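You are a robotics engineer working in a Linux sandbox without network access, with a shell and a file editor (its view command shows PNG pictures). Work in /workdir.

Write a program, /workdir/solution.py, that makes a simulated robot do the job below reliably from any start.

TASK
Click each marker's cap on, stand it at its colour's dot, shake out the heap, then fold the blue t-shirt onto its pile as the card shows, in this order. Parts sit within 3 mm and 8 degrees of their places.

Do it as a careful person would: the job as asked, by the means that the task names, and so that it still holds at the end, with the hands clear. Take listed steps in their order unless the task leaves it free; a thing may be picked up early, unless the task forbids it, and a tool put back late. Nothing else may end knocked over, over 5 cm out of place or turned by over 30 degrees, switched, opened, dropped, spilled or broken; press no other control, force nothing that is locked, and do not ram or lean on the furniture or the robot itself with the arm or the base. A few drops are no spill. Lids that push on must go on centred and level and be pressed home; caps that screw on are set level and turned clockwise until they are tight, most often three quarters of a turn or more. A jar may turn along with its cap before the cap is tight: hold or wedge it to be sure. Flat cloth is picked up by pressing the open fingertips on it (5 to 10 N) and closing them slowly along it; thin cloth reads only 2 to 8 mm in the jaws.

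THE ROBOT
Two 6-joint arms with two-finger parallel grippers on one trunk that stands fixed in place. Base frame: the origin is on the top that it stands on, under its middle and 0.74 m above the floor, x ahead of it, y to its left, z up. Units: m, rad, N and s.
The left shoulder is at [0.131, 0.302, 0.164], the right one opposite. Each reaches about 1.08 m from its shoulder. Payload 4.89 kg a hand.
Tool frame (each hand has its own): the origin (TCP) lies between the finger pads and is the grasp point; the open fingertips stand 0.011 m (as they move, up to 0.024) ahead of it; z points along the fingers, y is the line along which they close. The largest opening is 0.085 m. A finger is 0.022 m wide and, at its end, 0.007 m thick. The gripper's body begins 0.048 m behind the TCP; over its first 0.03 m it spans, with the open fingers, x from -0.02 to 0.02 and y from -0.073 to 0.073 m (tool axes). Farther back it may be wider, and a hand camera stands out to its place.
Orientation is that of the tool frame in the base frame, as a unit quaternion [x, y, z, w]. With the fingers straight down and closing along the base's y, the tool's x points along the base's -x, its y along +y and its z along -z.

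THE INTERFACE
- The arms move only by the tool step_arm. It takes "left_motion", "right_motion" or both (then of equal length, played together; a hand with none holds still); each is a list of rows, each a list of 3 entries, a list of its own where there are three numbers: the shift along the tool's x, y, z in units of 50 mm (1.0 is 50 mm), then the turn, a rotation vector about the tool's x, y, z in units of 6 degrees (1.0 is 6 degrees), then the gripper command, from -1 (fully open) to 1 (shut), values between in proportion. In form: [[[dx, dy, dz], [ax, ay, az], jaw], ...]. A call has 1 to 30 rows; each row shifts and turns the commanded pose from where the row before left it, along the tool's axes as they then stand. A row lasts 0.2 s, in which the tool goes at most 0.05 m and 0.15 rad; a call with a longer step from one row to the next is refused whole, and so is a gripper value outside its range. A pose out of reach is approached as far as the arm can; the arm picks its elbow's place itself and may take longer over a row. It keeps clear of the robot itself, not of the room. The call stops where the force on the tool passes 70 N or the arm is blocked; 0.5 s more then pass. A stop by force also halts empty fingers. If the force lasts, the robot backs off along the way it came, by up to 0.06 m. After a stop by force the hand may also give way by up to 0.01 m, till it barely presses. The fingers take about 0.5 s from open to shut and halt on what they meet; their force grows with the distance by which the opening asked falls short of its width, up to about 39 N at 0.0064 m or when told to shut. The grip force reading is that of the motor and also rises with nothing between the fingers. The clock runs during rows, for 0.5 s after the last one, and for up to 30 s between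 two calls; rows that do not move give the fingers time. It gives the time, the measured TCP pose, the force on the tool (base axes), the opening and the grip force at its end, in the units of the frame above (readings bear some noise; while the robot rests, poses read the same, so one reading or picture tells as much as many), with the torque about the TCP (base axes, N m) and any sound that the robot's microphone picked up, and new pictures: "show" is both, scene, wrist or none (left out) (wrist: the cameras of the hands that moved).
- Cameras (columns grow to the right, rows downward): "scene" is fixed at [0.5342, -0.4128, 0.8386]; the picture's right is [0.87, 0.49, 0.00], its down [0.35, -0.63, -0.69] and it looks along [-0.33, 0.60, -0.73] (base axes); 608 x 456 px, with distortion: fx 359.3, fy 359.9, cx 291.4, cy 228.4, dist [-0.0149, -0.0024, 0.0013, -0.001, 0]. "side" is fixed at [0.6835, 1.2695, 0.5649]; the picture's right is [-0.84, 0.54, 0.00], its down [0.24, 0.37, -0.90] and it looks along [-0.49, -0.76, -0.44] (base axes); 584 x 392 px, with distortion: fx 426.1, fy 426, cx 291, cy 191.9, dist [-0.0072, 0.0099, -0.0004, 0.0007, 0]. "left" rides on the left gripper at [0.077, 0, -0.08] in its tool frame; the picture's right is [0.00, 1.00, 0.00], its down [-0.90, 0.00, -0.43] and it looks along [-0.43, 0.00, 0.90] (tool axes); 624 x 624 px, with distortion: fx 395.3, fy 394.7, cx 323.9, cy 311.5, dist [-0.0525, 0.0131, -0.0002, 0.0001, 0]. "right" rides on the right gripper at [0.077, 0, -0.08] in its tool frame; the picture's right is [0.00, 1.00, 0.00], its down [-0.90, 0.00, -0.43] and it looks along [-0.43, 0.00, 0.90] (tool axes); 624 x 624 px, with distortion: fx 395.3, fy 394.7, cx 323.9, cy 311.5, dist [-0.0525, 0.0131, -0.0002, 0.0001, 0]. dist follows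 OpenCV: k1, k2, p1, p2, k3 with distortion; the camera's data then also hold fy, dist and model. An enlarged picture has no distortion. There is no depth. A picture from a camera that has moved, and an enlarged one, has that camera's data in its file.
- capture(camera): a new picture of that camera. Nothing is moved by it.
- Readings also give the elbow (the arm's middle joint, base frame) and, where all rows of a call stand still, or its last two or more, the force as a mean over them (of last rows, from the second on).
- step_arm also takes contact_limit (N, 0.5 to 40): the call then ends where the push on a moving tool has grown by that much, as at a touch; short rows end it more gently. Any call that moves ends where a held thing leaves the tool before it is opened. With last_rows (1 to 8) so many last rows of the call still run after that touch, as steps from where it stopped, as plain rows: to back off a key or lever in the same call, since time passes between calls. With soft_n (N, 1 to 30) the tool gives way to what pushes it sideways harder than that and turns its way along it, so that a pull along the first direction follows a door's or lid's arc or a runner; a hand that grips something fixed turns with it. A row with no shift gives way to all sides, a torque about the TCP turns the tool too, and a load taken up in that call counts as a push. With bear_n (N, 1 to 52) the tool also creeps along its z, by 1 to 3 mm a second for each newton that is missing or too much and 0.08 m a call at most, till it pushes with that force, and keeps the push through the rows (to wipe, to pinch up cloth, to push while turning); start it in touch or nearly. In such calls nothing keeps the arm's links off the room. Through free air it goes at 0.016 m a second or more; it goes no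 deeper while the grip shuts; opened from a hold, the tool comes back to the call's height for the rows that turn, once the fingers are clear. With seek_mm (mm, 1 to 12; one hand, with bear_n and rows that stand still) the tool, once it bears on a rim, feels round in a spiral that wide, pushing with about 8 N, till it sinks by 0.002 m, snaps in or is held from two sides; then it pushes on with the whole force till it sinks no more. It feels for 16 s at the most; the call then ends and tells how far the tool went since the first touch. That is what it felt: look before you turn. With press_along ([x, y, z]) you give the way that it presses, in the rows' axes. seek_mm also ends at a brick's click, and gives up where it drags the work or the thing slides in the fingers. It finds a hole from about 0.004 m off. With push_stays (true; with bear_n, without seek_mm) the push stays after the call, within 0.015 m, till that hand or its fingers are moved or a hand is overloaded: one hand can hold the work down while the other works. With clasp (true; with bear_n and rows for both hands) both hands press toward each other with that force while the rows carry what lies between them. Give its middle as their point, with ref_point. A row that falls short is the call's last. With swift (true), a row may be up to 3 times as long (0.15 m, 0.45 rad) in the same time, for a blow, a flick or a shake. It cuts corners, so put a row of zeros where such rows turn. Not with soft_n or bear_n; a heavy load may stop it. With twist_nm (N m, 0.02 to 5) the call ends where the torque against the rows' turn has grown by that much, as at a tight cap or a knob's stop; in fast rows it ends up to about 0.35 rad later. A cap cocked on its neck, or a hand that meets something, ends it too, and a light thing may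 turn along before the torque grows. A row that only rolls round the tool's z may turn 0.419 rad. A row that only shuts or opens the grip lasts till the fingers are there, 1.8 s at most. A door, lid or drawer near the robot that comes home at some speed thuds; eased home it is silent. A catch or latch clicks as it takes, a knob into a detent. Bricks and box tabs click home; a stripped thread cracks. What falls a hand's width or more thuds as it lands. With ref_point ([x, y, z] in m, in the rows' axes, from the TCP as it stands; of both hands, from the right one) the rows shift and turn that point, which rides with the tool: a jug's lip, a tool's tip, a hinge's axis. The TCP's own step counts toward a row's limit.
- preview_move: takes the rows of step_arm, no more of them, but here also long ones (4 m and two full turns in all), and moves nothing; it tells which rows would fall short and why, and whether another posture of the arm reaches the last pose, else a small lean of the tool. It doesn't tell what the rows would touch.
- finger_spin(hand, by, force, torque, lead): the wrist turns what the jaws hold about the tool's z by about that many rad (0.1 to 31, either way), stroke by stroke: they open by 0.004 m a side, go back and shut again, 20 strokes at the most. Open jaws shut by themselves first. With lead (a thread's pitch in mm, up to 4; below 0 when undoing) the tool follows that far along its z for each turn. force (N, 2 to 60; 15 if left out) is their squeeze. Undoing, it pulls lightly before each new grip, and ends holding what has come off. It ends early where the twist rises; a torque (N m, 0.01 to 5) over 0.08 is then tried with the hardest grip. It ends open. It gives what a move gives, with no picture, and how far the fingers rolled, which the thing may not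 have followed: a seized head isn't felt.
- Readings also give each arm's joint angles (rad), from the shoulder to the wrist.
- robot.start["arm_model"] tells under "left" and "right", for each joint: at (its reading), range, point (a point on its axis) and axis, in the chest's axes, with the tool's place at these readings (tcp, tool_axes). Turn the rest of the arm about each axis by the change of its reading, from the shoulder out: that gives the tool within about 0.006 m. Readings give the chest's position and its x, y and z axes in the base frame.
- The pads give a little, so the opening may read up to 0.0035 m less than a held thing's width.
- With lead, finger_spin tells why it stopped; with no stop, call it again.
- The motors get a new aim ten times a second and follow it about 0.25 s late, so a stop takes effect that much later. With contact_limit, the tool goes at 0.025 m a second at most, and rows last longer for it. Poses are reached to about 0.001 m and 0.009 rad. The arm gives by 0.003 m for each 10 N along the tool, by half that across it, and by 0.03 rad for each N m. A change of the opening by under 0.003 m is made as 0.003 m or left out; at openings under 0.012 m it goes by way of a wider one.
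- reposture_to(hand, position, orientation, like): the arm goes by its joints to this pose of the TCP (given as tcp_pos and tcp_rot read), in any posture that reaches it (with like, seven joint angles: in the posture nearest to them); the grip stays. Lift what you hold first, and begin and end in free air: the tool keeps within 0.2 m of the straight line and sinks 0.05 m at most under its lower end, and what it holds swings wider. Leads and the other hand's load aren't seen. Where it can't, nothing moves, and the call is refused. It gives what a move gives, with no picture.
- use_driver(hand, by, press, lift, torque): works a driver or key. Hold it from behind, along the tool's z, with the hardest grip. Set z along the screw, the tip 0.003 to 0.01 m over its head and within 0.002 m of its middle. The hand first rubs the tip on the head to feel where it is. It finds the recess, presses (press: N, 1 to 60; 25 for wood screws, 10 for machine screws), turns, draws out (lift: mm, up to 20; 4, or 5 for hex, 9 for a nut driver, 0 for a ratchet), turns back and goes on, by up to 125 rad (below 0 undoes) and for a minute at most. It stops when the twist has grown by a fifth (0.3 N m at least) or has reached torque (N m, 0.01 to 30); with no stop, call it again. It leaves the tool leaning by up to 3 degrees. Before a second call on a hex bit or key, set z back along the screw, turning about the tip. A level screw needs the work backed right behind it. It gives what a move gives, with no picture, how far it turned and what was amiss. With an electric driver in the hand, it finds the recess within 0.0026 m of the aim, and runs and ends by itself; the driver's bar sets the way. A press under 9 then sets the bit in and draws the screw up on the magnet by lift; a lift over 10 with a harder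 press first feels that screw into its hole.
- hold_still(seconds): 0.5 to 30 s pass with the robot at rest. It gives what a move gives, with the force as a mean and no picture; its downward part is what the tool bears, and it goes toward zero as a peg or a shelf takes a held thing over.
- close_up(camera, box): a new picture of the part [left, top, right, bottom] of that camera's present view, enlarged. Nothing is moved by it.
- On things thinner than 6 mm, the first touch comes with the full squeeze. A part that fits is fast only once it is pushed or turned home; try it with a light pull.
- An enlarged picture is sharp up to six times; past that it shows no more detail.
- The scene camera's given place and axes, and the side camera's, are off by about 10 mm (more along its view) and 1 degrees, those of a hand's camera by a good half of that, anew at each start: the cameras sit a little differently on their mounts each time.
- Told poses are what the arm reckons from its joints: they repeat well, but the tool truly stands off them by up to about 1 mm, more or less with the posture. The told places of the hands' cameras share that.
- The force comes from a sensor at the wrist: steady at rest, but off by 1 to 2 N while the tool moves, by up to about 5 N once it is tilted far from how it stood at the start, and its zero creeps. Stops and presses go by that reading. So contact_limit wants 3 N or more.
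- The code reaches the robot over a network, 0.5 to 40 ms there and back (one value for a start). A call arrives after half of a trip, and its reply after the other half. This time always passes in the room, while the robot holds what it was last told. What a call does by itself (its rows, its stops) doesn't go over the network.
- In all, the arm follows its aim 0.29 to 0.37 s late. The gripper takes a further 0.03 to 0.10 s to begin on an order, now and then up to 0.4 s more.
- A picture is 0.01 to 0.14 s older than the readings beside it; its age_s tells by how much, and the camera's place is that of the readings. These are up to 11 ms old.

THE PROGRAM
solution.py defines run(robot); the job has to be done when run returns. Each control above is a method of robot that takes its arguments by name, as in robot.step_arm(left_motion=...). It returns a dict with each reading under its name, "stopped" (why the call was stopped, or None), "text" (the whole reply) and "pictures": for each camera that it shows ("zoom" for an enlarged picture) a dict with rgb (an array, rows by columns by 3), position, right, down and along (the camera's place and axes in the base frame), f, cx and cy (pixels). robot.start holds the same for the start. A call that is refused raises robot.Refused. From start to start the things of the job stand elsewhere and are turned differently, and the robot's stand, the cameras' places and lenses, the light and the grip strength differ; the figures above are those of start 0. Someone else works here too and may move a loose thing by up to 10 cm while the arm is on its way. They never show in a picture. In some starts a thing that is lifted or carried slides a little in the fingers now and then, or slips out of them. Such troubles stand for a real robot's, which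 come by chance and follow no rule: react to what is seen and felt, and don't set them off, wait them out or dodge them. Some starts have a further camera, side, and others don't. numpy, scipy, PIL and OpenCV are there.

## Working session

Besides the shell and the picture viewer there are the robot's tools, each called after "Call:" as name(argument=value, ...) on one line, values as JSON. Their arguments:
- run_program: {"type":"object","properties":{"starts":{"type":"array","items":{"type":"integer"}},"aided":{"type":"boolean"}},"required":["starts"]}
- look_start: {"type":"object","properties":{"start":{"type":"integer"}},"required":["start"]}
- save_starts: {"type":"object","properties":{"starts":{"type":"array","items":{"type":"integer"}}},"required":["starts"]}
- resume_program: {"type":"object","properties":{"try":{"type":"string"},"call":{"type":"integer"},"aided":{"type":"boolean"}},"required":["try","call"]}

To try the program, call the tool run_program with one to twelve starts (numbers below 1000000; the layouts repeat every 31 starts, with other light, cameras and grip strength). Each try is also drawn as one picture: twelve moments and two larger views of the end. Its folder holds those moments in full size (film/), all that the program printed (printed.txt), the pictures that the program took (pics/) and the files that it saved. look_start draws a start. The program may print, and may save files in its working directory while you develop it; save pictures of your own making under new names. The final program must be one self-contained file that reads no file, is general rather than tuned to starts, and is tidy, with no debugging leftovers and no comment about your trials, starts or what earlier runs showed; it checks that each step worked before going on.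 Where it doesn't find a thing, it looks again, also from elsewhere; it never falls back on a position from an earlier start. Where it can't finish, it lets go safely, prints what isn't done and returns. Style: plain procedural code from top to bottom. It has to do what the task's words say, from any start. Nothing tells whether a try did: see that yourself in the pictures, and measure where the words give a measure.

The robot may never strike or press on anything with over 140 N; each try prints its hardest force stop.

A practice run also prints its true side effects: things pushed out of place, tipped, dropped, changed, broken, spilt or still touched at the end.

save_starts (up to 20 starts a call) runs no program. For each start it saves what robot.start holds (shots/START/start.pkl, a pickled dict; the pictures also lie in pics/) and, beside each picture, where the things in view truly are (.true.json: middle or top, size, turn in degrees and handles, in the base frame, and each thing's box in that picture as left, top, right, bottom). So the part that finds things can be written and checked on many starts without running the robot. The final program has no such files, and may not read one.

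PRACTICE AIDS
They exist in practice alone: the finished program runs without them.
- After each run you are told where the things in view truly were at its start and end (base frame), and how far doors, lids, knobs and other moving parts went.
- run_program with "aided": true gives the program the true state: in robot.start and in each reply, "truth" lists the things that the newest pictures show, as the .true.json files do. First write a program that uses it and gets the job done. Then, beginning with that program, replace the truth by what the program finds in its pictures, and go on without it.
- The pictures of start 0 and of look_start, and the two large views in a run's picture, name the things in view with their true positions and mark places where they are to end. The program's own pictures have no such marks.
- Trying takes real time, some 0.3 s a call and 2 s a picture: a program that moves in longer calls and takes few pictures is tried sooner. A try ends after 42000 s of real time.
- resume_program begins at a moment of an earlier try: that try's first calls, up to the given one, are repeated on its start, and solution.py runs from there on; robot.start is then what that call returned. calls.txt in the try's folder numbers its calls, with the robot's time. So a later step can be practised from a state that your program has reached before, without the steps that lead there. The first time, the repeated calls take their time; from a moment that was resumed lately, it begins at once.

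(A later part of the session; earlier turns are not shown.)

Call:
run_program(starts=[425,426,427,428,429,430,431,432,433,446,447,450], aided=true)

```text
start 425: the program ran to its end; ended at 362 s after 159 calls; force stops 0; side effects: none; picture: runs/095_start425/film.png
truly, at the start (base frame, m): red marker middle [0.34, -0.021, 0.017], turned 105.0 degrees; yellow marker middle [0.45, -0.021, 0.017], turned 105.0 degrees; green marker middle [0.285, -0.021, 0.017], turned 105.0 degrees; purple marker middle [0.395, -0.021, 0.017], turned 105.0 degrees; red marker cap middle [0.25, 0.001, 0.019], turned 178.0 degrees; yellow marker cap middle [0.176, 0.099, 0.019], turned 95.0 degrees; green marker cap middle [0.21, -0.052, 0.03], turned -90.0 degrees; purple marker cap middle [0.112, -0.061, 0.019], turned 93.0 degrees; blue t-shirt middle [0.002, 1.05, -0.005], its own corners (two of the hem, then the upper outer ends) [[-0.014, 0.971, -0.038], [-0.021, 1.049, -0.039], [0.103, 1.051, -0.039], [-0.079, 1.001, -0.037]], the middle of its top edge [0.068, 1.134, -0.038], 17% lying open; folded blue t-shirt middle [0.35, 0.181, 0.04], turned 91.0 degrees; folded blue t-shirt middle [0.342, 0.176, 0.019], turned 89.0 degrees; class board middle [0.285, 0.098, 0.011], turned 90.0 degrees; marker block middle [0.127, 0.208, 0.029], turned 90.0 degrees
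truly, at the end (base frame, m): red marker middle [0.34, -0.021, 0.017], turned 105.0 degrees; yellow marker middle [0.45, -0.021, 0.017], turned 105.0 degrees; green marker middle [0.285, -0.021, 0.017], turned 105.0 degrees; purple marker middle [0.395, -0.021, 0.017], turned 105.0 degrees; red marker cap middle [0.25, 0.001, 0.019], turned 178.0 degrees; yellow marker cap middle [0.176, 0.099, 0.019], turned 95.0 degrees; green marker cap middle [0.21, -0.052, 0.03], turned -90.0 degrees; purple marker cap middle [0.112, -0.061, 0.019], turned 93.0 degrees; blue t-shirt middle [0.281, 0.631, 0.003], its own corners (two of the hem, then the upper outer ends) [[0.18, 0.352, 0.012], [0.506, 0.427, 0.011], [0.52, 0.81, 0.004], [-0.011, 0.689, 0.002]], the middle of its top edge [0.236, 0.841, 0.002], 99% lying open; folded blue t-shirt middle [0.35, 0.181, 0.04], turned 91.0 degrees; folded blue t-shirt middle [0.342, 0.176, 0.019], turned 89.0 degrees; marker block middle [0.127, 0.208, 0.029], turned 90.0 degrees

start 426: the program ran to its end; ended at 393 s after 157 calls; force stops 0; side effects: none; picture: runs/095_start426/film.png
truly, at the start (base frame, m): red marker middle [0.34, -0.021, 0.017], turned 105.0 degrees; yellow marker middle [0.45, -0.021, 0.017], turned 105.0 degrees; green marker middle [0.285, -0.021, 0.017], turned 105.0 degrees; purple marker middle [0.395, -0.021, 0.017], turned 105.0 degrees; red marker cap middle [0.206, -0.005, 0.019], turned -121.0 degrees; yellow marker cap middle [0.112, 0.04, 0.019], turned -88.0 degrees; green marker cap middle [0.139, -0.09, 0.019], turned 165.0 degrees; purple marker cap middle [0.093, -0.131, 0.009], turned -88.0 degrees; blue t-shirt middle [0.017, 1.054, -0.005], its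 own corners (two of the hem, then the upper outer ends) [[0.004, 0.974, -0.038], [-0.006, 1.052, -0.039], [0.117, 1.059, -0.039], [-0.062, 1.002, -0.037]], the middle of its top edge [0.079, 1.14, -0.038], 17% lying open; folded blue t-shirt middle [0.35, 0.181, 0.04], turned 91.0 degrees; folded blue t-shirt middle [0.342, 0.176, 0.019], turned 89.0 degrees; class board middle [0.285, 0.098, 0.011], turned 90.0 degrees; marker block middle [0.127, 0.208, 0.029], turned 90.0 degrees
truly, at the end (base frame, m): red marker middle [0.34, -0.021, 0.017], turned 105.0 degrees; yellow marker middle [0.45, -0.021, 0.017], turned 105.0 degrees; green marker middle [0.285, -0.021, 0.017], turned 105.0 degrees; purple marker middle [0.395, -0.021, 0.017], turned 105.0 degrees; red marker cap middle [0.206, -0.005, 0.019], turned -121.0 degrees; yellow marker cap middle [0.112, 0.04, 0.019], turned -88.0 degrees; green marker cap middle [0.139, -0.09, 0.019], turned 165.0 degrees; purple marker cap middle [0.093, -0.131, 0.009], turned -88.0 degrees; blue t-shirt middle [0.285, 0.636, 0.003], its own corners (two of the hem, then the upper outer ends) [[0.503, 0.432, 0.019], [0.177, 0.35, 0.011], [-0.007, 0.687, 0.004], [0.52, 0.824, 0.005]], the middle of its top edge [0.23, 0.845, 0.002], 98% lying open; folded blue t-shirt middle [0.35, 0.181, 0.04], turned 91.0 degrees; folded blue t-shirt middle [0.342, 0.176, 0.019], turned 89.0 degrees; marker block middle [0.127, 0.208, 0.029], turned 90.0 degrees

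start 427: the program ran to its end; ended at 293 s after 111 calls; force stops 0; side effects: none; picture: runs/095_start427/film.png
truly, at the start (base frame, m): red marker middle [0.39, -0.071, 0.017], turned 105.0 degrees; yellow marker middle [0.5, -0.071, 0.017], turned 105.0 degrees; green marker middle [0.335, -0.071, 0.017], turned 105.0 degrees; purple marker middle [0.445, -0.071, 0.017], turned 105.0 degrees; red marker cap middle [0.279, -0.061, 0.019], turned -53.0 degrees; yellow marker cap middle [0.156, -0.058, 0.019], turned -27.0 degrees; green marker cap middle [0.274, -0.128, 0.019], turned 134.0 degrees; purple marker cap middle [0.215, -0.117, 0.019], turned -81.0 degrees; blue t-shirt middle [0.05, 0.997, -0.005], its own corners (two of the hem, then the upper outer ends) [[0.038, 0.917, -0.038], [0.027, 0.994, -0.039], [0.149, 1.004, -0.039], [-0.028, 0.943, -0.037]], the middle of its top edge [0.11, 1.084, -0.038], 17% lying open; folded blue t-shirt middle [0.4, 0.131, 0.04], turned 91.0 degrees; folded blue t-shirt middle [0.392, 0.126, 0.019], turned 89.0 degrees; class board middle [0.335, 0.048, 0.011], turned 90.0 degrees; marker block middle [0.177, 0.158, 0.029], turned 90.0 degrees
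truly, at the end (base frame, m): red marker middle [0.39, -0.071, 0.017], turned 104.0 degrees; yellow marker middle [0.5, -0.071, 0.017], turned 104.0 degrees; green marker middle [0.335, -0.071, 0.017], turned 104.0 degrees; purple marker middle [0.445, -0.071, 0.017], turned 104.0 degrees; red marker cap middle [0.281, -0.06, 0.019], turned 37.0 degrees; yellow marker cap middle [0.158, -0.057, 0.019], turned 58.0 degrees; green marker cap middle [0.275, -0.126, 0.019], turned 44.0 degrees; purple marker cap middle [0.213, -0.118, 0.019], turned -165.0 degrees; blue t-shirt middle [0.371, 0.489, 0.023], its own corners (two of the hem, then the upper outer ends) [[0.333, 0.704, 0.009], [0.288, 0.517, 0.002], [0.36, 0.458, 0.001], [0.313, 0.452, 0.001]], the middle of its top edge [0.451, 0.399, 0.002], 28% lying open; folded blue t-shirt middle [0.4, 0.131, 0.04], turned 91.0 degrees; folded blue t-shirt middle [0.392, 0.126, 0.019], turned 89.0 degrees; marker block middle [0.177, 0.158, 0.029], turned 90.0 degrees

start 428: the program ran to its end; ended at 418 s after 162 calls; force stops 0; side effects: none; picture: runs/095_start428/film.png
truly, at the start (base frame, m): red marker middle [0.34, -0.221, 0.017], turned 104.0 degrees; yellow marker middle [0.45, -0.221, 0.017], turned 104.0 degrees; green marker middle [0.285, -0.221, 0.017], turned 104.0 degrees; purple marker middle [0.395, -0.221, 0.017], turned 104.0 degrees; red marker cap middle [0.175, -0.143, 0.019], turned -168.0 degrees; yellow marker cap middle [0.111, -0.16, 0.019], turned 159.0 degrees; green marker cap middle [0.244, -0.24, 0.019], turned -137.0 degrees; purple marker cap middle [0.155, -0.34, 0.009], turned -123.0 degrees; blue t-shirt middle [0.058, 0.838, -0.005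], its own corners (two of the hem, then the upper outer ends) [[0.047, 0.758, -0.038], [0.035, 0.835, -0.039], [0.157, 0.846, -0.039], [-0.02, 0.783, -0.037]], the middle of its top edge [0.117, 0.925, -0.038], 18% lying open; folded blue t-shirt middle [0.35, -0.019, 0.04], turned 91.0 degrees; folded blue t-shirt middle [0.342, -0.024, 0.019], turned 89.0 degrees; class board middle [0.285, -0.102, 0.011], turned 90.0 degrees; marker block middle [0.127, 0.008, 0.029], turned 90.0 degrees
truly, at the end (base frame, m): red marker middle [0.34, -0.221, 0.017], turned 104.0 degrees; yellow marker middle [0.45, -0.221, 0.017], turned 104.0 degrees; green marker middle [0.285, -0.221, 0.017], turned 104.0 degrees; purple marker middle [0.395, -0.221, 0.017], turned 104.0 degrees; red marker cap middle [0.173, -0.142, 0.019], turned 122.0 degrees; yellow marker cap middle [0.111, -0.157, 0.019], turned 81.0 degrees; green marker cap middle [0.242, -0.239, 0.019], turned 154.0 degrees; purple marker cap middle [0.155, -0.34, 0.009], turned -123.0 degrees; blue t-shirt middle [0.34, -0.028, 0.063], its own corners (two of the hem, then the upper outer ends) [[0.239, -0.071, 0.064], [0.259, 0.014, 0.064], [0.331, -0.066, 0.069], [0.28, -0.026, 0.062]], the middle of its top edge [0.231, -0.037, 0.056], 27% lying open; class board middle [0.285, -0.102, 0.011], turned 90.0 degrees; folded blue t-shirt middle [0.35, -0.02, 0.04], turned 91.0 degrees; folded blue t-shirt middle [0.342, -0.024, 0.019], turned 89.0 degrees; rag middle [0.099, 1.064, -0.015], its own corners [[0.035, 1.041, -0.032], [0.099, 0.982, -0.021], [0.046, 1.025, 0.019], [0.112, 1.176, -0.039]], 21% lying open; marker block middle [0.127, 0.008, 0.029], turned 90.0 degrees

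start 429: the program ran to its end; ended at 516 s after 208 calls; force stops 0; side effects: none; picture: runs/095_start429/film.png
truly, at the start (base frame, m): red marker middle [0.34, -0.021, 0.017], turned 105.0 degrees; yellow marker middle [0.45, -0.021, 0.017], turned 105.0 degrees; green marker middle [0.285, -0.021, 0.017], turned 105.0 degrees; purple marker middle [0.395, -0.021, 0.017], turned 105.0 degrees; red marker cap middle [0.173, 0.02, 0.019], turned 43.0 degrees; yellow marker cap middle [0.095, 0.064, 0.019], turned -55.0 degrees; green marker cap middle [0.159, -0.062, 0.019], turned -125.0 degrees; purple marker cap middle [0.107, -0.135, 0.01], turned 67.0 degrees; blue t-shirt middle [0.017, 1.056, -0.005], its own corners (two of the hem, then the upper outer ends) [[0.018, 0.975, -0.038], [-0.005, 1.05, -0.039], [0.115, 1.079, -0.039], [-0.051, 0.991, -0.037]], the middle of its top edge [0.064, 1.152, -0.038], 17% lying open; folded blue t-shirt middle [0.35, 0.181, 0.04], turned 91.0 degrees; folded blue t-shirt middle [0.342, 0.176, 0.019], turned 89.0 degrees; class board middle [0.285, 0.098, 0.011], turned 90.0 degrees; marker block middle [0.127, 0.208, 0.029], turned 90.0 degrees
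truly, at the end (base frame, m): red marker middle [0.34, -0.021, 0.017], turned 104.0 degrees; yellow marker middle [0.45, -0.021, 0.017], turned 104.0 degrees; green marker middle [0.285, -0.021, 0.017], turned 104.0 degrees; purple marker middle [0.395, -0.021, 0.017], turned 104.0 degrees; red marker cap middle [0.172, 0.022, 0.019], turned 121.0 degrees; yellow marker cap middle [0.097, 0.065, 0.018], turned 40.0 degrees; green marker cap middle [0.156, -0.061, 0.019], turned 155.0 degrees; purple marker cap middle [0.107, -0.135, 0.01], turned 67.0 degrees; blue t-shirt middle [0.333, 0.182, 0.063], its own corners (two of the hem, then the upper outer ends) [[0.243, 0.181, 0.058], [0.262, 0.227, 0.06], [0.293, 0.137, 0.067], [0.315, 0.232, 0.056]], the middle of its top edge [0.221, 0.188, 0.051], 26% lying open; folded blue t-shirt middle [0.351, 0.18, 0.04], turned 91.0 degrees; folded blue t-shirt middle [0.342, 0.176, 0.019], turned 89.0 degrees; class board middle [0.285, 0.098, 0.011], turned 90.0 degrees; marker block middle [0.127, 0.208, 0.029], turned 90.0 degrees

start 430: the program ran to its end; ended at 353 s after 140 calls; force stops 0; side effects: none; picture: runs/095_start430/film.png
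truly, at the start (base frame, m): red marker middle [0.34, -0.021, 0.017], turned 105.0 degrees; yellow marker middle [0.45, -0.021, 0.017], turned 105.0 degrees; green marker middle [0.285, -0.021, 0.017], turned 105.0 degrees; purple marker middle [0.395, -0.021, 0.017], turned 105.0 degrees; red marker cap middle [0.161, 0.058, 0.019], turned -4.0 degrees; yellow marker cap middle [0.104, 0.095, 0.019], turned 78.0 degrees; green marker cap middle [0.197, -0.048, 0.019], turned 110.0 degrees; purple marker cap middle [0.112, -0.056, 0.019], turned -162.0 degrees; blue t-shirt middle [0.07, 1.042, -0.005], its own corners (two of the hem, then the upper outer ends) [[0.071, 0.961, -0.038], [0.048, 1.036, -0.039], [0.168, 1.064, -0.039], [0.001, 0.978, -0.037]], the middle of its top edge [0.117, 1.137, -0.038], 17% lying open; folded blue t-shirt middle [0.35, 0.181, 0.04], turned 91.0 degrees; folded blue t-shirt middle [0.342, 0.176, 0.019], turned 89.0 degrees; class board middle [0.285, 0.098, 0.011], turned 90.0 degrees; marker block middle [0.127, 0.208, 0.029], turned 90.0 degrees
truly, at the end (base frame, m): red marker middle [0.34, -0.021, 0.017], turned 105.0 degrees; yellow marker middle [0.45, -0.021, 0.017], turned 105.0 degrees; green marker middle [0.285, -0.021, 0.017], turned 105.0 degrees; purple marker middle [0.395, -0.021, 0.017], turned 105.0 degrees; red marker cap middle [0.162, 0.06, 0.019], turned 78.0 degrees; yellow marker cap middle [0.102, 0.096, 0.019], turned 159.0 degrees; green marker cap middle [0.194, -0.048, 0.019], turned -164.0 degrees; purple marker cap middle [0.111, -0.055, 0.019], turned 118.0 degrees; blue t-shirt middle [0.328, 0.182, 0.063], its own corners (two of the hem, then the upper outer ends) [[0.227, 0.126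, 0.057], [0.228, 0.243, 0.06], [0.307, 0.183, 0.061], [0.287, 0.237, 0.06]], the middle of its top edge [0.215, 0.183, 0.047], 27% lying open; class board middle [0.285, 0.098, 0.011], turned 90.0 degrees; folded blue t-shirt middle [0.35, 0.18, 0.04], turned 91.0 degrees; folded blue t-shirt middle [0.342, 0.176, 0.019], turned 89.0 degrees; marker block middle [0.127, 0.208, 0.029], turned 90.0 degrees

start 431: the program ran to its end; ended at 440 s after 170 calls; force stops 0; side effects: none; picture: runs/095_start431/film.png
truly, at the start (base frame, m): red marker middle [0.34, -0.121, 0.017], turned 105.0 degrees; yellow marker middle [0.45, -0.121, 0.017], turned 105.0 degrees; green marker middle [0.285, -0.121, 0.017], turned 105.0 degrees; purple marker middle [0.395, -0.121, 0.017], turned 105.0 degrees; red marker cap middle [0.202, -0.114, 0.019], turned 61.0 degrees; yellow marker cap middle [0.131, 0.001, 0.019], turned 107.0 degrees; green marker cap middle [0.163, -0.19, 0.019], turned 76.0 degrees; purple marker cap middle [0.078, -0.131, 0.016], turned -174.0 degrees; blue t-shirt middle [-0.019, 0.942, -0.005], its own corners (two of the hem, then the upper outer ends) [[-0.03, 0.862, -0.038], [-0.042, 0.939, -0.039], [0.081, 0.95, -0.039], [-0.097, 0.887, -0.037]], the middle of its top edge [0.04, 1.029, -0.038], 17% lying open; folded blue t-shirt middle [0.35, 0.081, 0.04], turned 91.0 degrees; folded blue t-shirt middle [0.342, 0.076, 0.019], turned 89.0 degrees; class board middle [0.285, -0.002, 0.011], turned 90.0 degrees; marker block middle [0.127, 0.108, 0.029], turned 90.0 degrees
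truly, at the end (base frame, m): red marker middle [0.34, -0.121, 0.017], turned 104.0 degrees; yellow marker middle [0.45, -0.121, 0.017], turned 104.0 degrees; green marker middle [0.285, -0.121, 0.017], turned 104.0 degrees; purple marker middle [0.395, -0.121, 0.017], turned 104.0 degrees; red marker cap middle [0.203, -0.112, 0.019], turned 76.0 degrees; yellow marker cap middle [0.131, 0.003, 0.019], turned 93.0 degrees; green marker cap middle [0.163, -0.188, 0.019], turned 88.0 degrees; purple marker cap middle [0.077, -0.128, 0.016], turned 146.0 degrees; blue t-shirt middle [0.344, 0.085, 0.065], its own corners (two of the hem, then the upper outer ends) [[0.222, 0.046, 0.06], [0.297, 0.109, 0.055], [0.315, 0.161, 0.068], [0.305, 0.137, 0.067]], the middle of its top edge [0.228, 0.063, 0.063], 25% lying open; class board middle [0.285, -0.002, 0.011], turned 90.0 degrees; folded blue t-shirt middle [0.35, 0.08, 0.04], turned 91.0 degrees; folded blue t-shirt middle [0.342, 0.076, 0.019], turned 89.0 degrees; marker block middle [0.127, 0.108, 0.029], turned 90.0 degrees

start 432: the program ran to its end; ended at 446 s after 187 calls; force stops 0; side effects: none; picture: runs/095_start432/film.png
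truly, at the start (base frame, m): red marker middle [0.34, -0.171, 0.017], turned 105.0 degrees; yellow marker middle [0.45, -0.171, 0.017], turned 105.0 degrees; green marker middle [0.285, -0.171, 0.017], turned 105.0 degrees; purple marker middle [0.395, -0.171, 0.017], turned 105.0 degrees; red marker cap middle [0.21, -0.132, 0.03], turned -90.0 degrees; yellow marker cap middle [0.147, -0.161, 0.019], turned -10.0 degrees; green marker cap middle [0.245, -0.192, 0.019], turned -134.0 degrees; purple marker cap middle [0.167, -0.244, 0.019], turned 10.0 degrees; blue t-shirt middle [0.071, 0.912, -0.005], its own corners (two of the hem, then the upper outer ends) [[0.07, 0.832, -0.038], [0.048, 0.907, -0.039], [0.169, 0.933, -0.039], [0.0, 0.849, -0.037]], the middle of its top edge [0.119, 1.007, -0.038], 17% lying open; folded blue t-shirt middle [0.35, 0.031, 0.04], turned 91.0 degrees; folded blue t-shirt middle [0.342, 0.026, 0.019], turned 89.0 degrees; class board middle [0.285, -0.052, 0.011], turned 90.0 degrees; marker block middle [0.127, 0.058, 0.029], turned 90.0 degrees
truly, at the end (base frame, m): red marker middle [0.34, -0.171, 0.017], turned 104.0 degrees; yellow marker middle [0.45, -0.171, 0.017], turned 104.0 degrees; green marker middle [0.285, -0.171, 0.017], turned 104.0 degrees; purple marker middle [0.395, -0.171, 0.017], turned 104.0 degrees; red marker cap middle [0.21, -0.132, 0.03], turned -90.0 degrees; yellow marker cap middle [0.148, -0.159, 0.019], turned 73.0 degrees; green marker cap middle [0.243, -0.191, 0.019], turned 147.0 degrees; purple marker cap middle [0.167, -0.242, 0.019], turned 91.0 degrees; blue t-shirt middle [0.352, 0.037, 0.065], its own corners (two of the hem, then the upper outer ends) [[0.286, 0.032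, 0.062], [0.239, 0.097, 0.061], [0.32, -0.013, 0.083], [0.294, 0.07, 0.057]], the middle of its top edge [0.232, 0.026, 0.054], 27% lying open; class board middle [0.285, -0.052, 0.011], turned 90.0 degrees; folded blue t-shirt middle [0.35, 0.028, 0.04], turned 89.0 degrees; folded blue t-shirt middle [0.341, 0.026, 0.019], turned 86.0 degrees; marker block middle [0.127, 0.058, 0.029], turned 90.0 degrees; rag middle [0.099, 1.114, -0.015], its own corners [[0.035, 1.091, -0.032], [0.099, 1.032, -0.021], [0.046, 1.075, 0.019], [0.112, 1.226, -0.039]], 21% lying open

start 433: the program ran to its end; ended at 399 s after 165 calls; force stops 0; side effects: none; picture: runs/095_start433/film.png
truly, at the start (base frame, m): red marker middle [0.34, -0.121, 0.017], turned 105.0 degrees; yellow marker middle [0.45, -0.121, 0.017], turned 105.0 degrees; green marker middle [0.285, -0.121, 0.017], turned 105.0 degrees; purple marker middle [0.395, -0.121, 0.017], turned 105.0 degrees; red marker cap middle [0.246, -0.086, 0.019], turned 171.0 degrees; yellow marker cap middle [0.13, -0.084, 0.019], turned -106.0 degrees; green marker cap middle [0.228, -0.181, 0.019], turned 95.0 degrees; purple marker cap middle [0.19, -0.188, 0.019], turned -13.0 degrees; blue t-shirt middle [0.057, 0.948, -0.005], its own corners (two of the hem, then the upper outer ends) [[0.049, 0.868, -0.038], [0.034, 0.945, -0.039], [0.157, 0.96, -0.039], [-0.018, 0.891, -0.037]], the middle of its top edge [0.113, 1.038, -0.038], 17% lying open; folded blue t-shirt middle [0.35, 0.081, 0.04], turned 91.0 degrees; folded blue t-shirt middle [0.342, 0.076, 0.019], turned 89.0 degrees; class board middle [0.285, -0.002, 0.011], turned 90.0 degrees; marker block middle [0.127, 0.108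, 0.029], turned 90.0 degrees
truly, at the end (base frame, m): red marker middle [0.34, -0.121, 0.017], turned 104.0 degrees; yellow marker middle [0.45, -0.121, 0.017], turned 104.0 degrees; green marker middle [0.285, -0.121, 0.017], turned 104.0 degrees; purple marker middle [0.395, -0.121, 0.017], turned 104.0 degrees; red marker cap middle [0.246, -0.081, 0.019], turned 89.0 degrees; yellow marker cap middle [0.127, -0.084, 0.019], turned 173.0 degrees; green marker cap middle [0.226, -0.181, 0.019], turned 178.0 degrees; purple marker cap middle [0.191, -0.186, 0.019], turned 70.0 degrees; blue t-shirt middle [0.325, 0.082, 0.065], its own corners (two of the hem, then the upper outer ends) [[0.234, 0.079, 0.067], [0.255, 0.112, 0.059], [0.314, 0.035, 0.067], [0.271, 0.097, 0.058]], the middle of its top edge [0.247, 0.085, 0.087], 24% lying open; class board middle [0.285, -0.002, 0.011], turned 90.0 degrees; folded blue t-shirt middle [0.35, 0.08, 0.04], turned 91.0 degrees; folded blue t-shirt middle [0.342, 0.076, 0.019], turned 89.0 degrees; marker block middle [0.127, 0.108, 0.029], turned 90.0 degrees

start 446: the program ran to its end; ended at 399 s after 169 calls; force stops 0; side effects: none; picture: runs/095_start446/film.png
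truly, at the start (base frame, m): red marker middle [0.39, -0.071, 0.017], turned 105.0 degrees; yellow marker middle [0.5, -0.071, 0.017], turned 105.0 degrees; green marker middle [0.335, -0.071, 0.017], turned 105.0 degrees; purple marker middle [0.445, -0.071, 0.017], turned 105.0 degrees; red marker cap middle [0.266, -0.06, 0.018], turned 140.0 degrees; yellow marker cap middle [0.174, -0.004, 0.019], turned 165.0 degrees; green marker cap middle [0.227, -0.075, 0.018], turned 155.0 degrees; purple marker cap middle [0.145, -0.116, 0.018], turned 120.0 degrees; blue t-shirt middle [0.047, 0.991, -0.005], its own corners (two of the hem, then the upper outer ends) [[0.034, 0.911, -0.038], [0.024, 0.989, -0.039], [0.147, 0.997, -0.039], [-0.032, 0.938, -0.037]], the middle of its top edge [0.109, 1.077, -0.038], 17% lying open; folded blue t-shirt middle [0.4, 0.131, 0.04], turned 91.0 degrees; folded blue t-shirt middle [0.392, 0.126, 0.019], turned 89.0 degrees; class board middle [0.335, 0.048, 0.011], turned 90.0 degrees; marker block middle [0.177, 0.158, 0.029], turned 90.0 degrees
truly, at the end (base frame, m): red marker middle [0.39, -0.071, 0.017], turned 105.0 degrees; yellow marker middle [0.5, -0.071, 0.017], turned 105.0 degrees; green marker middle [0.335, -0.071, 0.017], turned 105.0 degrees; purple marker middle [0.445, -0.071, 0.017], turned 105.0 degrees; red marker cap middle [0.266, -0.06, 0.018], turned 140.0 degrees; yellow marker cap middle [0.174, -0.004, 0.019], turned 165.0 degrees; green marker cap middle [0.227, -0.075, 0.018], turned 155.0 degrees; purple marker cap middle [0.145, -0.116, 0.018], turned 120.0 degrees; blue t-shirt middle [0.407, 0.115, 0.068], its own corners (two of the hem, then the upper outer ends) [[0.332, 0.086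, 0.065], [0.367, 0.126, 0.052], [0.364, 0.081, 0.065], [0.387, 0.152, 0.051]], the middle of its top edge [0.264, 0.109, 0.048], 26% lying open; folded blue t-shirt middle [0.4, 0.13, 0.04], turned 91.0 degrees; folded blue t-shirt middle [0.392, 0.126, 0.019], turned 89.0 degrees; class board middle [0.335, 0.048, 0.011], turned 90.0 degrees; marker block middle [0.177, 0.158, 0.029], turned 90.0 degrees

start 447: the program ran to its end; ended at 441 s after 164 calls; force stops 0; side effects: none; picture: runs/095_start447/film.png
truly, at the start (base frame, m): red marker middle [0.34, -0.221, 0.017], turned 104.0 degrees; yellow marker middle [0.45, -0.221, 0.017], turned 104.0 degrees; green marker middle [0.285, -0.221, 0.017], turned 104.0 degrees; purple marker middle [0.395, -0.221, 0.017], turned 104.0 degrees; red marker cap middle [0.249, -0.187, 0.019], turned -38.0 degrees; yellow marker cap middle [0.175, -0.146, 0.019], turned 115.0 degrees; green marker cap middle [0.239, -0.285, 0.019], turned -7.0 degrees; purple marker cap middle [0.166, -0.249, 0.019], turned -95.0 degrees; blue t-shirt middle [0.022, 0.857, -0.005], its own corners (two of the hem, then the upper outer ends) [[0.016, 0.776, -0.038], [-0.001, 0.853, -0.039], [0.121, 0.872, -0.039], [-0.052, 0.798, -0.037]], the middle of its top edge [0.076, 0.948, -0.038], 17% lying open; folded blue t-shirt middle [0.35, -0.019, 0.04], turned 91.0 degrees; folded blue t-shirt middle [0.342, -0.024, 0.019], turned 89.0 degrees; class board middle [0.285, -0.102, 0.011], turned 90.0 degrees; marker block middle [0.127, 0.008, 0.029], turned 90.0 degrees
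truly, at the end (base frame, m): red marker middle [0.34, -0.221, 0.017], turned 104.0 degrees; yellow marker middle [0.45, -0.221, 0.017], turned 104.0 degrees; green marker middle [0.285, -0.221, 0.017], turned 104.0 degrees; purple marker middle [0.395, -0.221, 0.017], turned 104.0 degrees; red marker cap middle [0.251, -0.186, 0.019], turned 50.0 degrees; yellow marker cap middle [0.172, -0.147, 0.019], turned -158.0 degrees; green marker cap middle [0.24, -0.283, 0.019], turned 76.0 degrees; purple marker cap middle [0.164, -0.249, 0.019], turned -177.0 degrees; blue t-shirt middle [0.33, -0.027, 0.064], its own corners (two of the hem, then the upper outer ends) [[0.243, -0.064, 0.059], [0.262, 0.041, 0.062], [0.295, -0.078, 0.071], [0.26, -0.037, 0.057]], the middle of its top edge [0.222, -0.05, 0.052], 27% lying open; class board middle [0.285, -0.102, 0.011], turned 90.0 degrees; folded blue t-shirt middle [0.351, -0.027, 0.04], turned 93.0 degrees; folded blue t-shirt middle [0.342, -0.025, 0.019], turned 89.0 degrees; marker block middle [0.127, 0.008, 0.029], turned 90.0 degrees; rag middle [0.099, 1.064, -0.015], its own corners [[0.035, 1.041, -0.032], [0.098, 0.982, -0.021], [0.045, 1.025, 0.019], [0.112, 1.176, -0.039]], 21% lying open

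start 450: the program ran to its end; ended at 401 s after 164 calls; force stops 0; side effects: none; picture: runs/095_start450/film.png
truly, at the start (base frame, m): red marker middle [0.34, -0.121, 0.017], turned 104.0 degrees; yellow marker middle [0.45, -0.121, 0.017], turned 104.0 degrees; green marker middle [0.285, -0.121, 0.017], turned 104.0 degrees; purple marker middle [0.395, -0.121, 0.017], turned 104.0 degrees; red marker cap middle [0.179, -0.07, 0.019], turned 14.0 degrees; yellow marker cap middle [0.14, -0.082, 0.03], turned -90.0 degrees; green marker cap middle [0.229, -0.127, 0.019], turned 28.0 degrees; purple marker cap middle [0.123, -0.235, 0.01], turned -69.0 degrees; blue t-shirt middle [-0.013, 0.93, -0.005], its own corners (two of the hem, then the upper outer ends) [[-0.016, 0.849, -0.038], [-0.036, 0.925, -0.039], [0.085, 0.948, -0.039], [-0.085, 0.868, -0.037]], the middle of its top edge [0.037, 1.023, -0.038], 17% lying open; folded blue t-shirt middle [0.35, 0.081, 0.04], turned 91.0 degrees; folded blue t-shirt middle [0.342, 0.076, 0.019], turned 89.0 degrees; class board middle [0.285, -0.002, 0.011], turned 90.0 degrees; marker block middle [0.127, 0.108, 0.029], turned 90.0 degrees
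truly, at the end (base frame, m): red marker middle [0.34, -0.121, 0.017], turned 104.0 degrees; yellow marker middle [0.45, -0.121, 0.017], turned 104.0 degrees; green marker middle [0.285, -0.121, 0.017], turned 104.0 degrees; purple marker middle [0.395, -0.121, 0.017], turned 104.0 degrees; red marker cap middle [0.179, -0.068, 0.019], turned 93.0 degrees; yellow marker cap middle [0.14, -0.082, 0.03], turned -90.0 degrees; green marker cap middle [0.229, -0.124, 0.019], turned 107.0 degrees; purple marker cap middle [0.123, -0.235, 0.01], turned -69.0 degrees; blue t-shirt middle [0.354, 0.075, 0.066], its own corners (two of the hem, then the upper outer ends) [[0.267, 0.057, 0.054], [0.314, 0.103, 0.054], [0.317, 0.043, 0.064], [0.312, 0.117, 0.056]], the middle of its top edge [0.23, 0.064, 0.075], 28% lying open; class board middle [0.285, -0.002, 0.011], turned 90.0 degrees; folded blue t-shirt middle [0.35, 0.08, 0.04], turned 91.0 degrees; folded blue t-shirt middle [0.342, 0.076, 0.019], turned 89.0 degrees; marker block middle [0.127, 0.108, 0.029], turned 90.0 degrees
```

```bash
cd /workdir && ls runs | tail -15 && for d in runs/095_start*; do echo "== $d"; grep -E "^ *[0-9.]* *(V|neck off|on pile|brush|heights|STUCK|tuck|square)" $d/log.txt | cut -c1-200 | head -20; done
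```

```text
095_start426
095_start427
095_start428
095_start429
095_start430
095_start431
095_start432
095_start433
095_start446
095_start447
095_start450
res281.pkl
res288.pkl
res292.pkl
res302.pkl
== runs/095_start425
V {'facing': 75.0, 'deep': 0.013, 'side': 0.018}
STUCK an arm can't reach the shirt ['fold', 'fold_side', 'pinch', 'plan'] 208.6
STUCK a side's fold isn't straight ['fold', 'fold_side'] 310.6
== runs/095_start426
V {'facing': 75.0, 'deep': 0.007, 'side': -0.018}
STUCK the arms have no room for a move with the shirt ['smooth', 'slide', 'plan', 'plan'] 223.9
STUCK the arms have no room for a move with the shirt ['fold', 'fold_side', 'pinch', 'plan', 'plan'] 281.7
== runs/095_start427
V {'facing': 75.0, 'deep': 0.013, 'side': -0.012}
STUCK a move was stopped: stopped in row 5 (right hand): the held thing left the tool; the commanded pose is now the measured one ['fold', 'fold_hem', 'lay', 'follow', 'go', 'play'] 275.6
STUCK the arms find no free way ['approach'] 277.3
== runs/095_start428
V {'facing': 75.0, 'deep': 0.007, 'side': 0.018}
neck off [-0.003  0.012] 93.45196328554199 0.43963016911111696 -0.00048130549127589037 {'right': np.float64(-0.06782903621540153), 'left': np.float64(0.06669330548966435)}
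on pile [-0.109  0.139 -0.122  0.107] [-0.029 -0.013]
heights 0.07400000000000004 0.08200000000000005 (np.int64(28), np.int64(0)) low 0.07000000000000003 collar 0.07116666666666673 ridge 0.005899999999999989
== runs/095_start429
V {'facing': 75.0, 'deep': 0.013, 'side': -0.018}
neck off [-0.005 -0.007] 94.65090079333021 0.44084889995692456 0.001766979199228238 {'right': np.float64(-0.07298555490337129), 'left': np.float64(0.07793016208265036)}
on pile [-0.111  0.147 -0.107  0.122] [-0.031  0.003]
brush left (np.float64(0.05063647196321243), np.float64(0.15056622010950801)) (np.float64(0.0506364719632124), np.float64(0.10596970429684377)) 0.03 [181.489  -0.113]
on pile [-0.111  0.147 -0.105  0.117] [-0.032  0.003]
heights 0.07300000000000004 0.08800000000000005 (np.int64(41), np.int64(149)) low 0.06400000000000003 collar 0.06934666666666672 ridge 0.009999999999999995
heights 0.07300000000000004 0.08700000000000005 (np.int64(64), np.int64(20)) low 0.06400000000000003 collar 0.06954333333333339 ridge 0.009399999999999992
heights 0.07100000000000004 0.08100000000000004 (np.int64(76), np.int64(9)) low 0.06200000000000003 collar 0.06841916666666673 ridge 0.009399999999999992
on pile [-0.111  0.147 -0.107  0.116] [-0.032  0.003]
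== runs/095_start430
V {'facing': 75.0, 'deep': 0.007, 'side': -0.012}
neck off [ 0.008 -0.   ] 91.8682899725573 0.4410091952079268 -0.0006932740520115707 {'right': np.float64(-0.0719827449196065), 'left': np.float64(0.0753053008633073)}
on pile [-0.111  0.149 -0.105  0.109] [-0.034  0.006]
heights 0.07600000000000004 0.08400000000000005 (np.int64(86), np.int64(69)) low 0.06800000000000003 collar 0.07340000000000006 ridge 0.00399999999999999
== runs/095_start431
V {'facing': 75.0, 'deep': 0.013, 'side': 0.018}
STUCK the arms have no room for a move with the shirt ['lay_in_turn', 'plan', 'plan'] 237.0
neck off [-0.009  0.013] 91.99411808142763 0.43882948102260644 -1.5366817101508083e-05 {'right': np.float64(-0.06675635733944635), 'left': np.float64(0.07604846287628163)}
on pile [-0.111  0.131 -0.106  0.119] [-0.018  0.003]
brush left (np.float64(-0.07044851667733333), np.float64(0.1480524701153783)) (np.float64(-0.07044851667733334), np.float64(0.10536786101474113)) 0.03 [181.145  -0.34 ]
on pile [-0.111  0.131 -0.106  0.111] [-0.018  0.003]
heights 0.07900000000000004 0.08700000000000005 (np.int64(21), np.int64(18)) low 0.07000000000000003 collar 0.06877500000000004 ridge 0.00399999999999999
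== runs/095_start432
V {'facing': 75.0, 'deep': 0.007, 'side': -0.018}
neck off [-0.007  0.002] 92.87440592408662 0.44362637118324044 -0.000741445100621034 {'right': np.float64(-0.07656747467066422), 'left': np.float64(0.07457738891873641)}
on pile [-0.11   0.134 -0.102  0.11 ] [-0.021 -0.002]
heights 0.07800000000000004 0.09000000000000005 (np.int64(99), np.int64(49)) low 0.06700000000000003 collar 0.059365833333333375 ridge 0.006999999999999992
== runs/095_start433
V {'facing': 75.0, 'deep': 0.013, 'side': -0.012}
neck off [ 0.002 -0.002] 91.96707145996643 0.44100057471188436 0.0005392793778837738 {'right': np.float64(-0.06217298765183896), 'left': np.float64(0.07249108184840203)}
on pile [-0.111  0.143 -0.099  0.105] [-0.035 -0.002]
heights 0.07700000000000004 0.08500000000000005 (np.int64(33), np.int64(146)) low 0.060000000000000026 collar 0.07723750000000006 ridge 0.0049999999999999906
== runs/095_start446
V {'facing': 75.0, 'deep': 0.007, 'side': 0.018}
neck off [0.011 0.01 ] 93.81063130034262 0.4470507213187618 -0.0007482361018330596 {'right': np.float64(-0.0659122643884743), 'left': np.float64(0.07182528299535783)}
on pile [-0.111  0.145 -0.117  0.096] [-0.027 -0.007]
heights 0.08400000000000005 0.10000000000000006 (np.int64(0), np.int64(105)) low 0.060000000000000026 collar 0.06310000000000004 ridge 0.005799999999999986
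heights 0.08100000000000004 0.09300000000000005 (np.int64(48), np.int64(70)) low 0.060000000000000026 collar 0.06104416666666671 ridge 0.003699999999999988
on pile [-0.109  0.143 -0.117  0.096] [-0.025 -0.005]
== runs/095_start447
V {'facing': 75.0, 'deep': 0.013, 'side': -0.018}
neck off [0.005 0.012] 92.42499175582373 0.44259643995282083 -0.0016879445454469283 {'right': np.float64(-0.07588926920960351), 'left': np.float64(0.07071066931770705)}
on pile [-0.109  0.145 -0.099  0.117] [-0.033 -0.012]
brush left (np.float64(0.028999999999999988), np.float64(0.14950000000000005)) (np.float64(0.02899999999999998), np.float64(0.08955417012538781)) 0.03 [0.    0.115]
on pile [-0.109  0.143 -0.109  0.107] [-0.032 -0.018]
heights 0.07700000000000004 0.08700000000000005 (np.int64(90), np.int64(45)) low 0.06300000000000003 collar 0.07807750000000006 ridge 0.007299999999999987
== runs/095_start450
V {'facing': 75.0, 'deep': 0.007, 'side': -0.018}
neck off [0.011 0.017] 93.25101337090138 0.44842222912170737 -0.004953761635770534 {'right': np.float64(-0.07194371213349748), 'left': np.float64(0.07406996633506747)}
on pile [-0.113  0.15  -0.11   0.106] [-0.026 -0.006]
heights 0.07900000000000004 0.09100000000000005 (np.int64(33), np.int64(78)) low 0.07000000000000003 collar 0.06990166666666672 ridge 0.008999999999999994
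```

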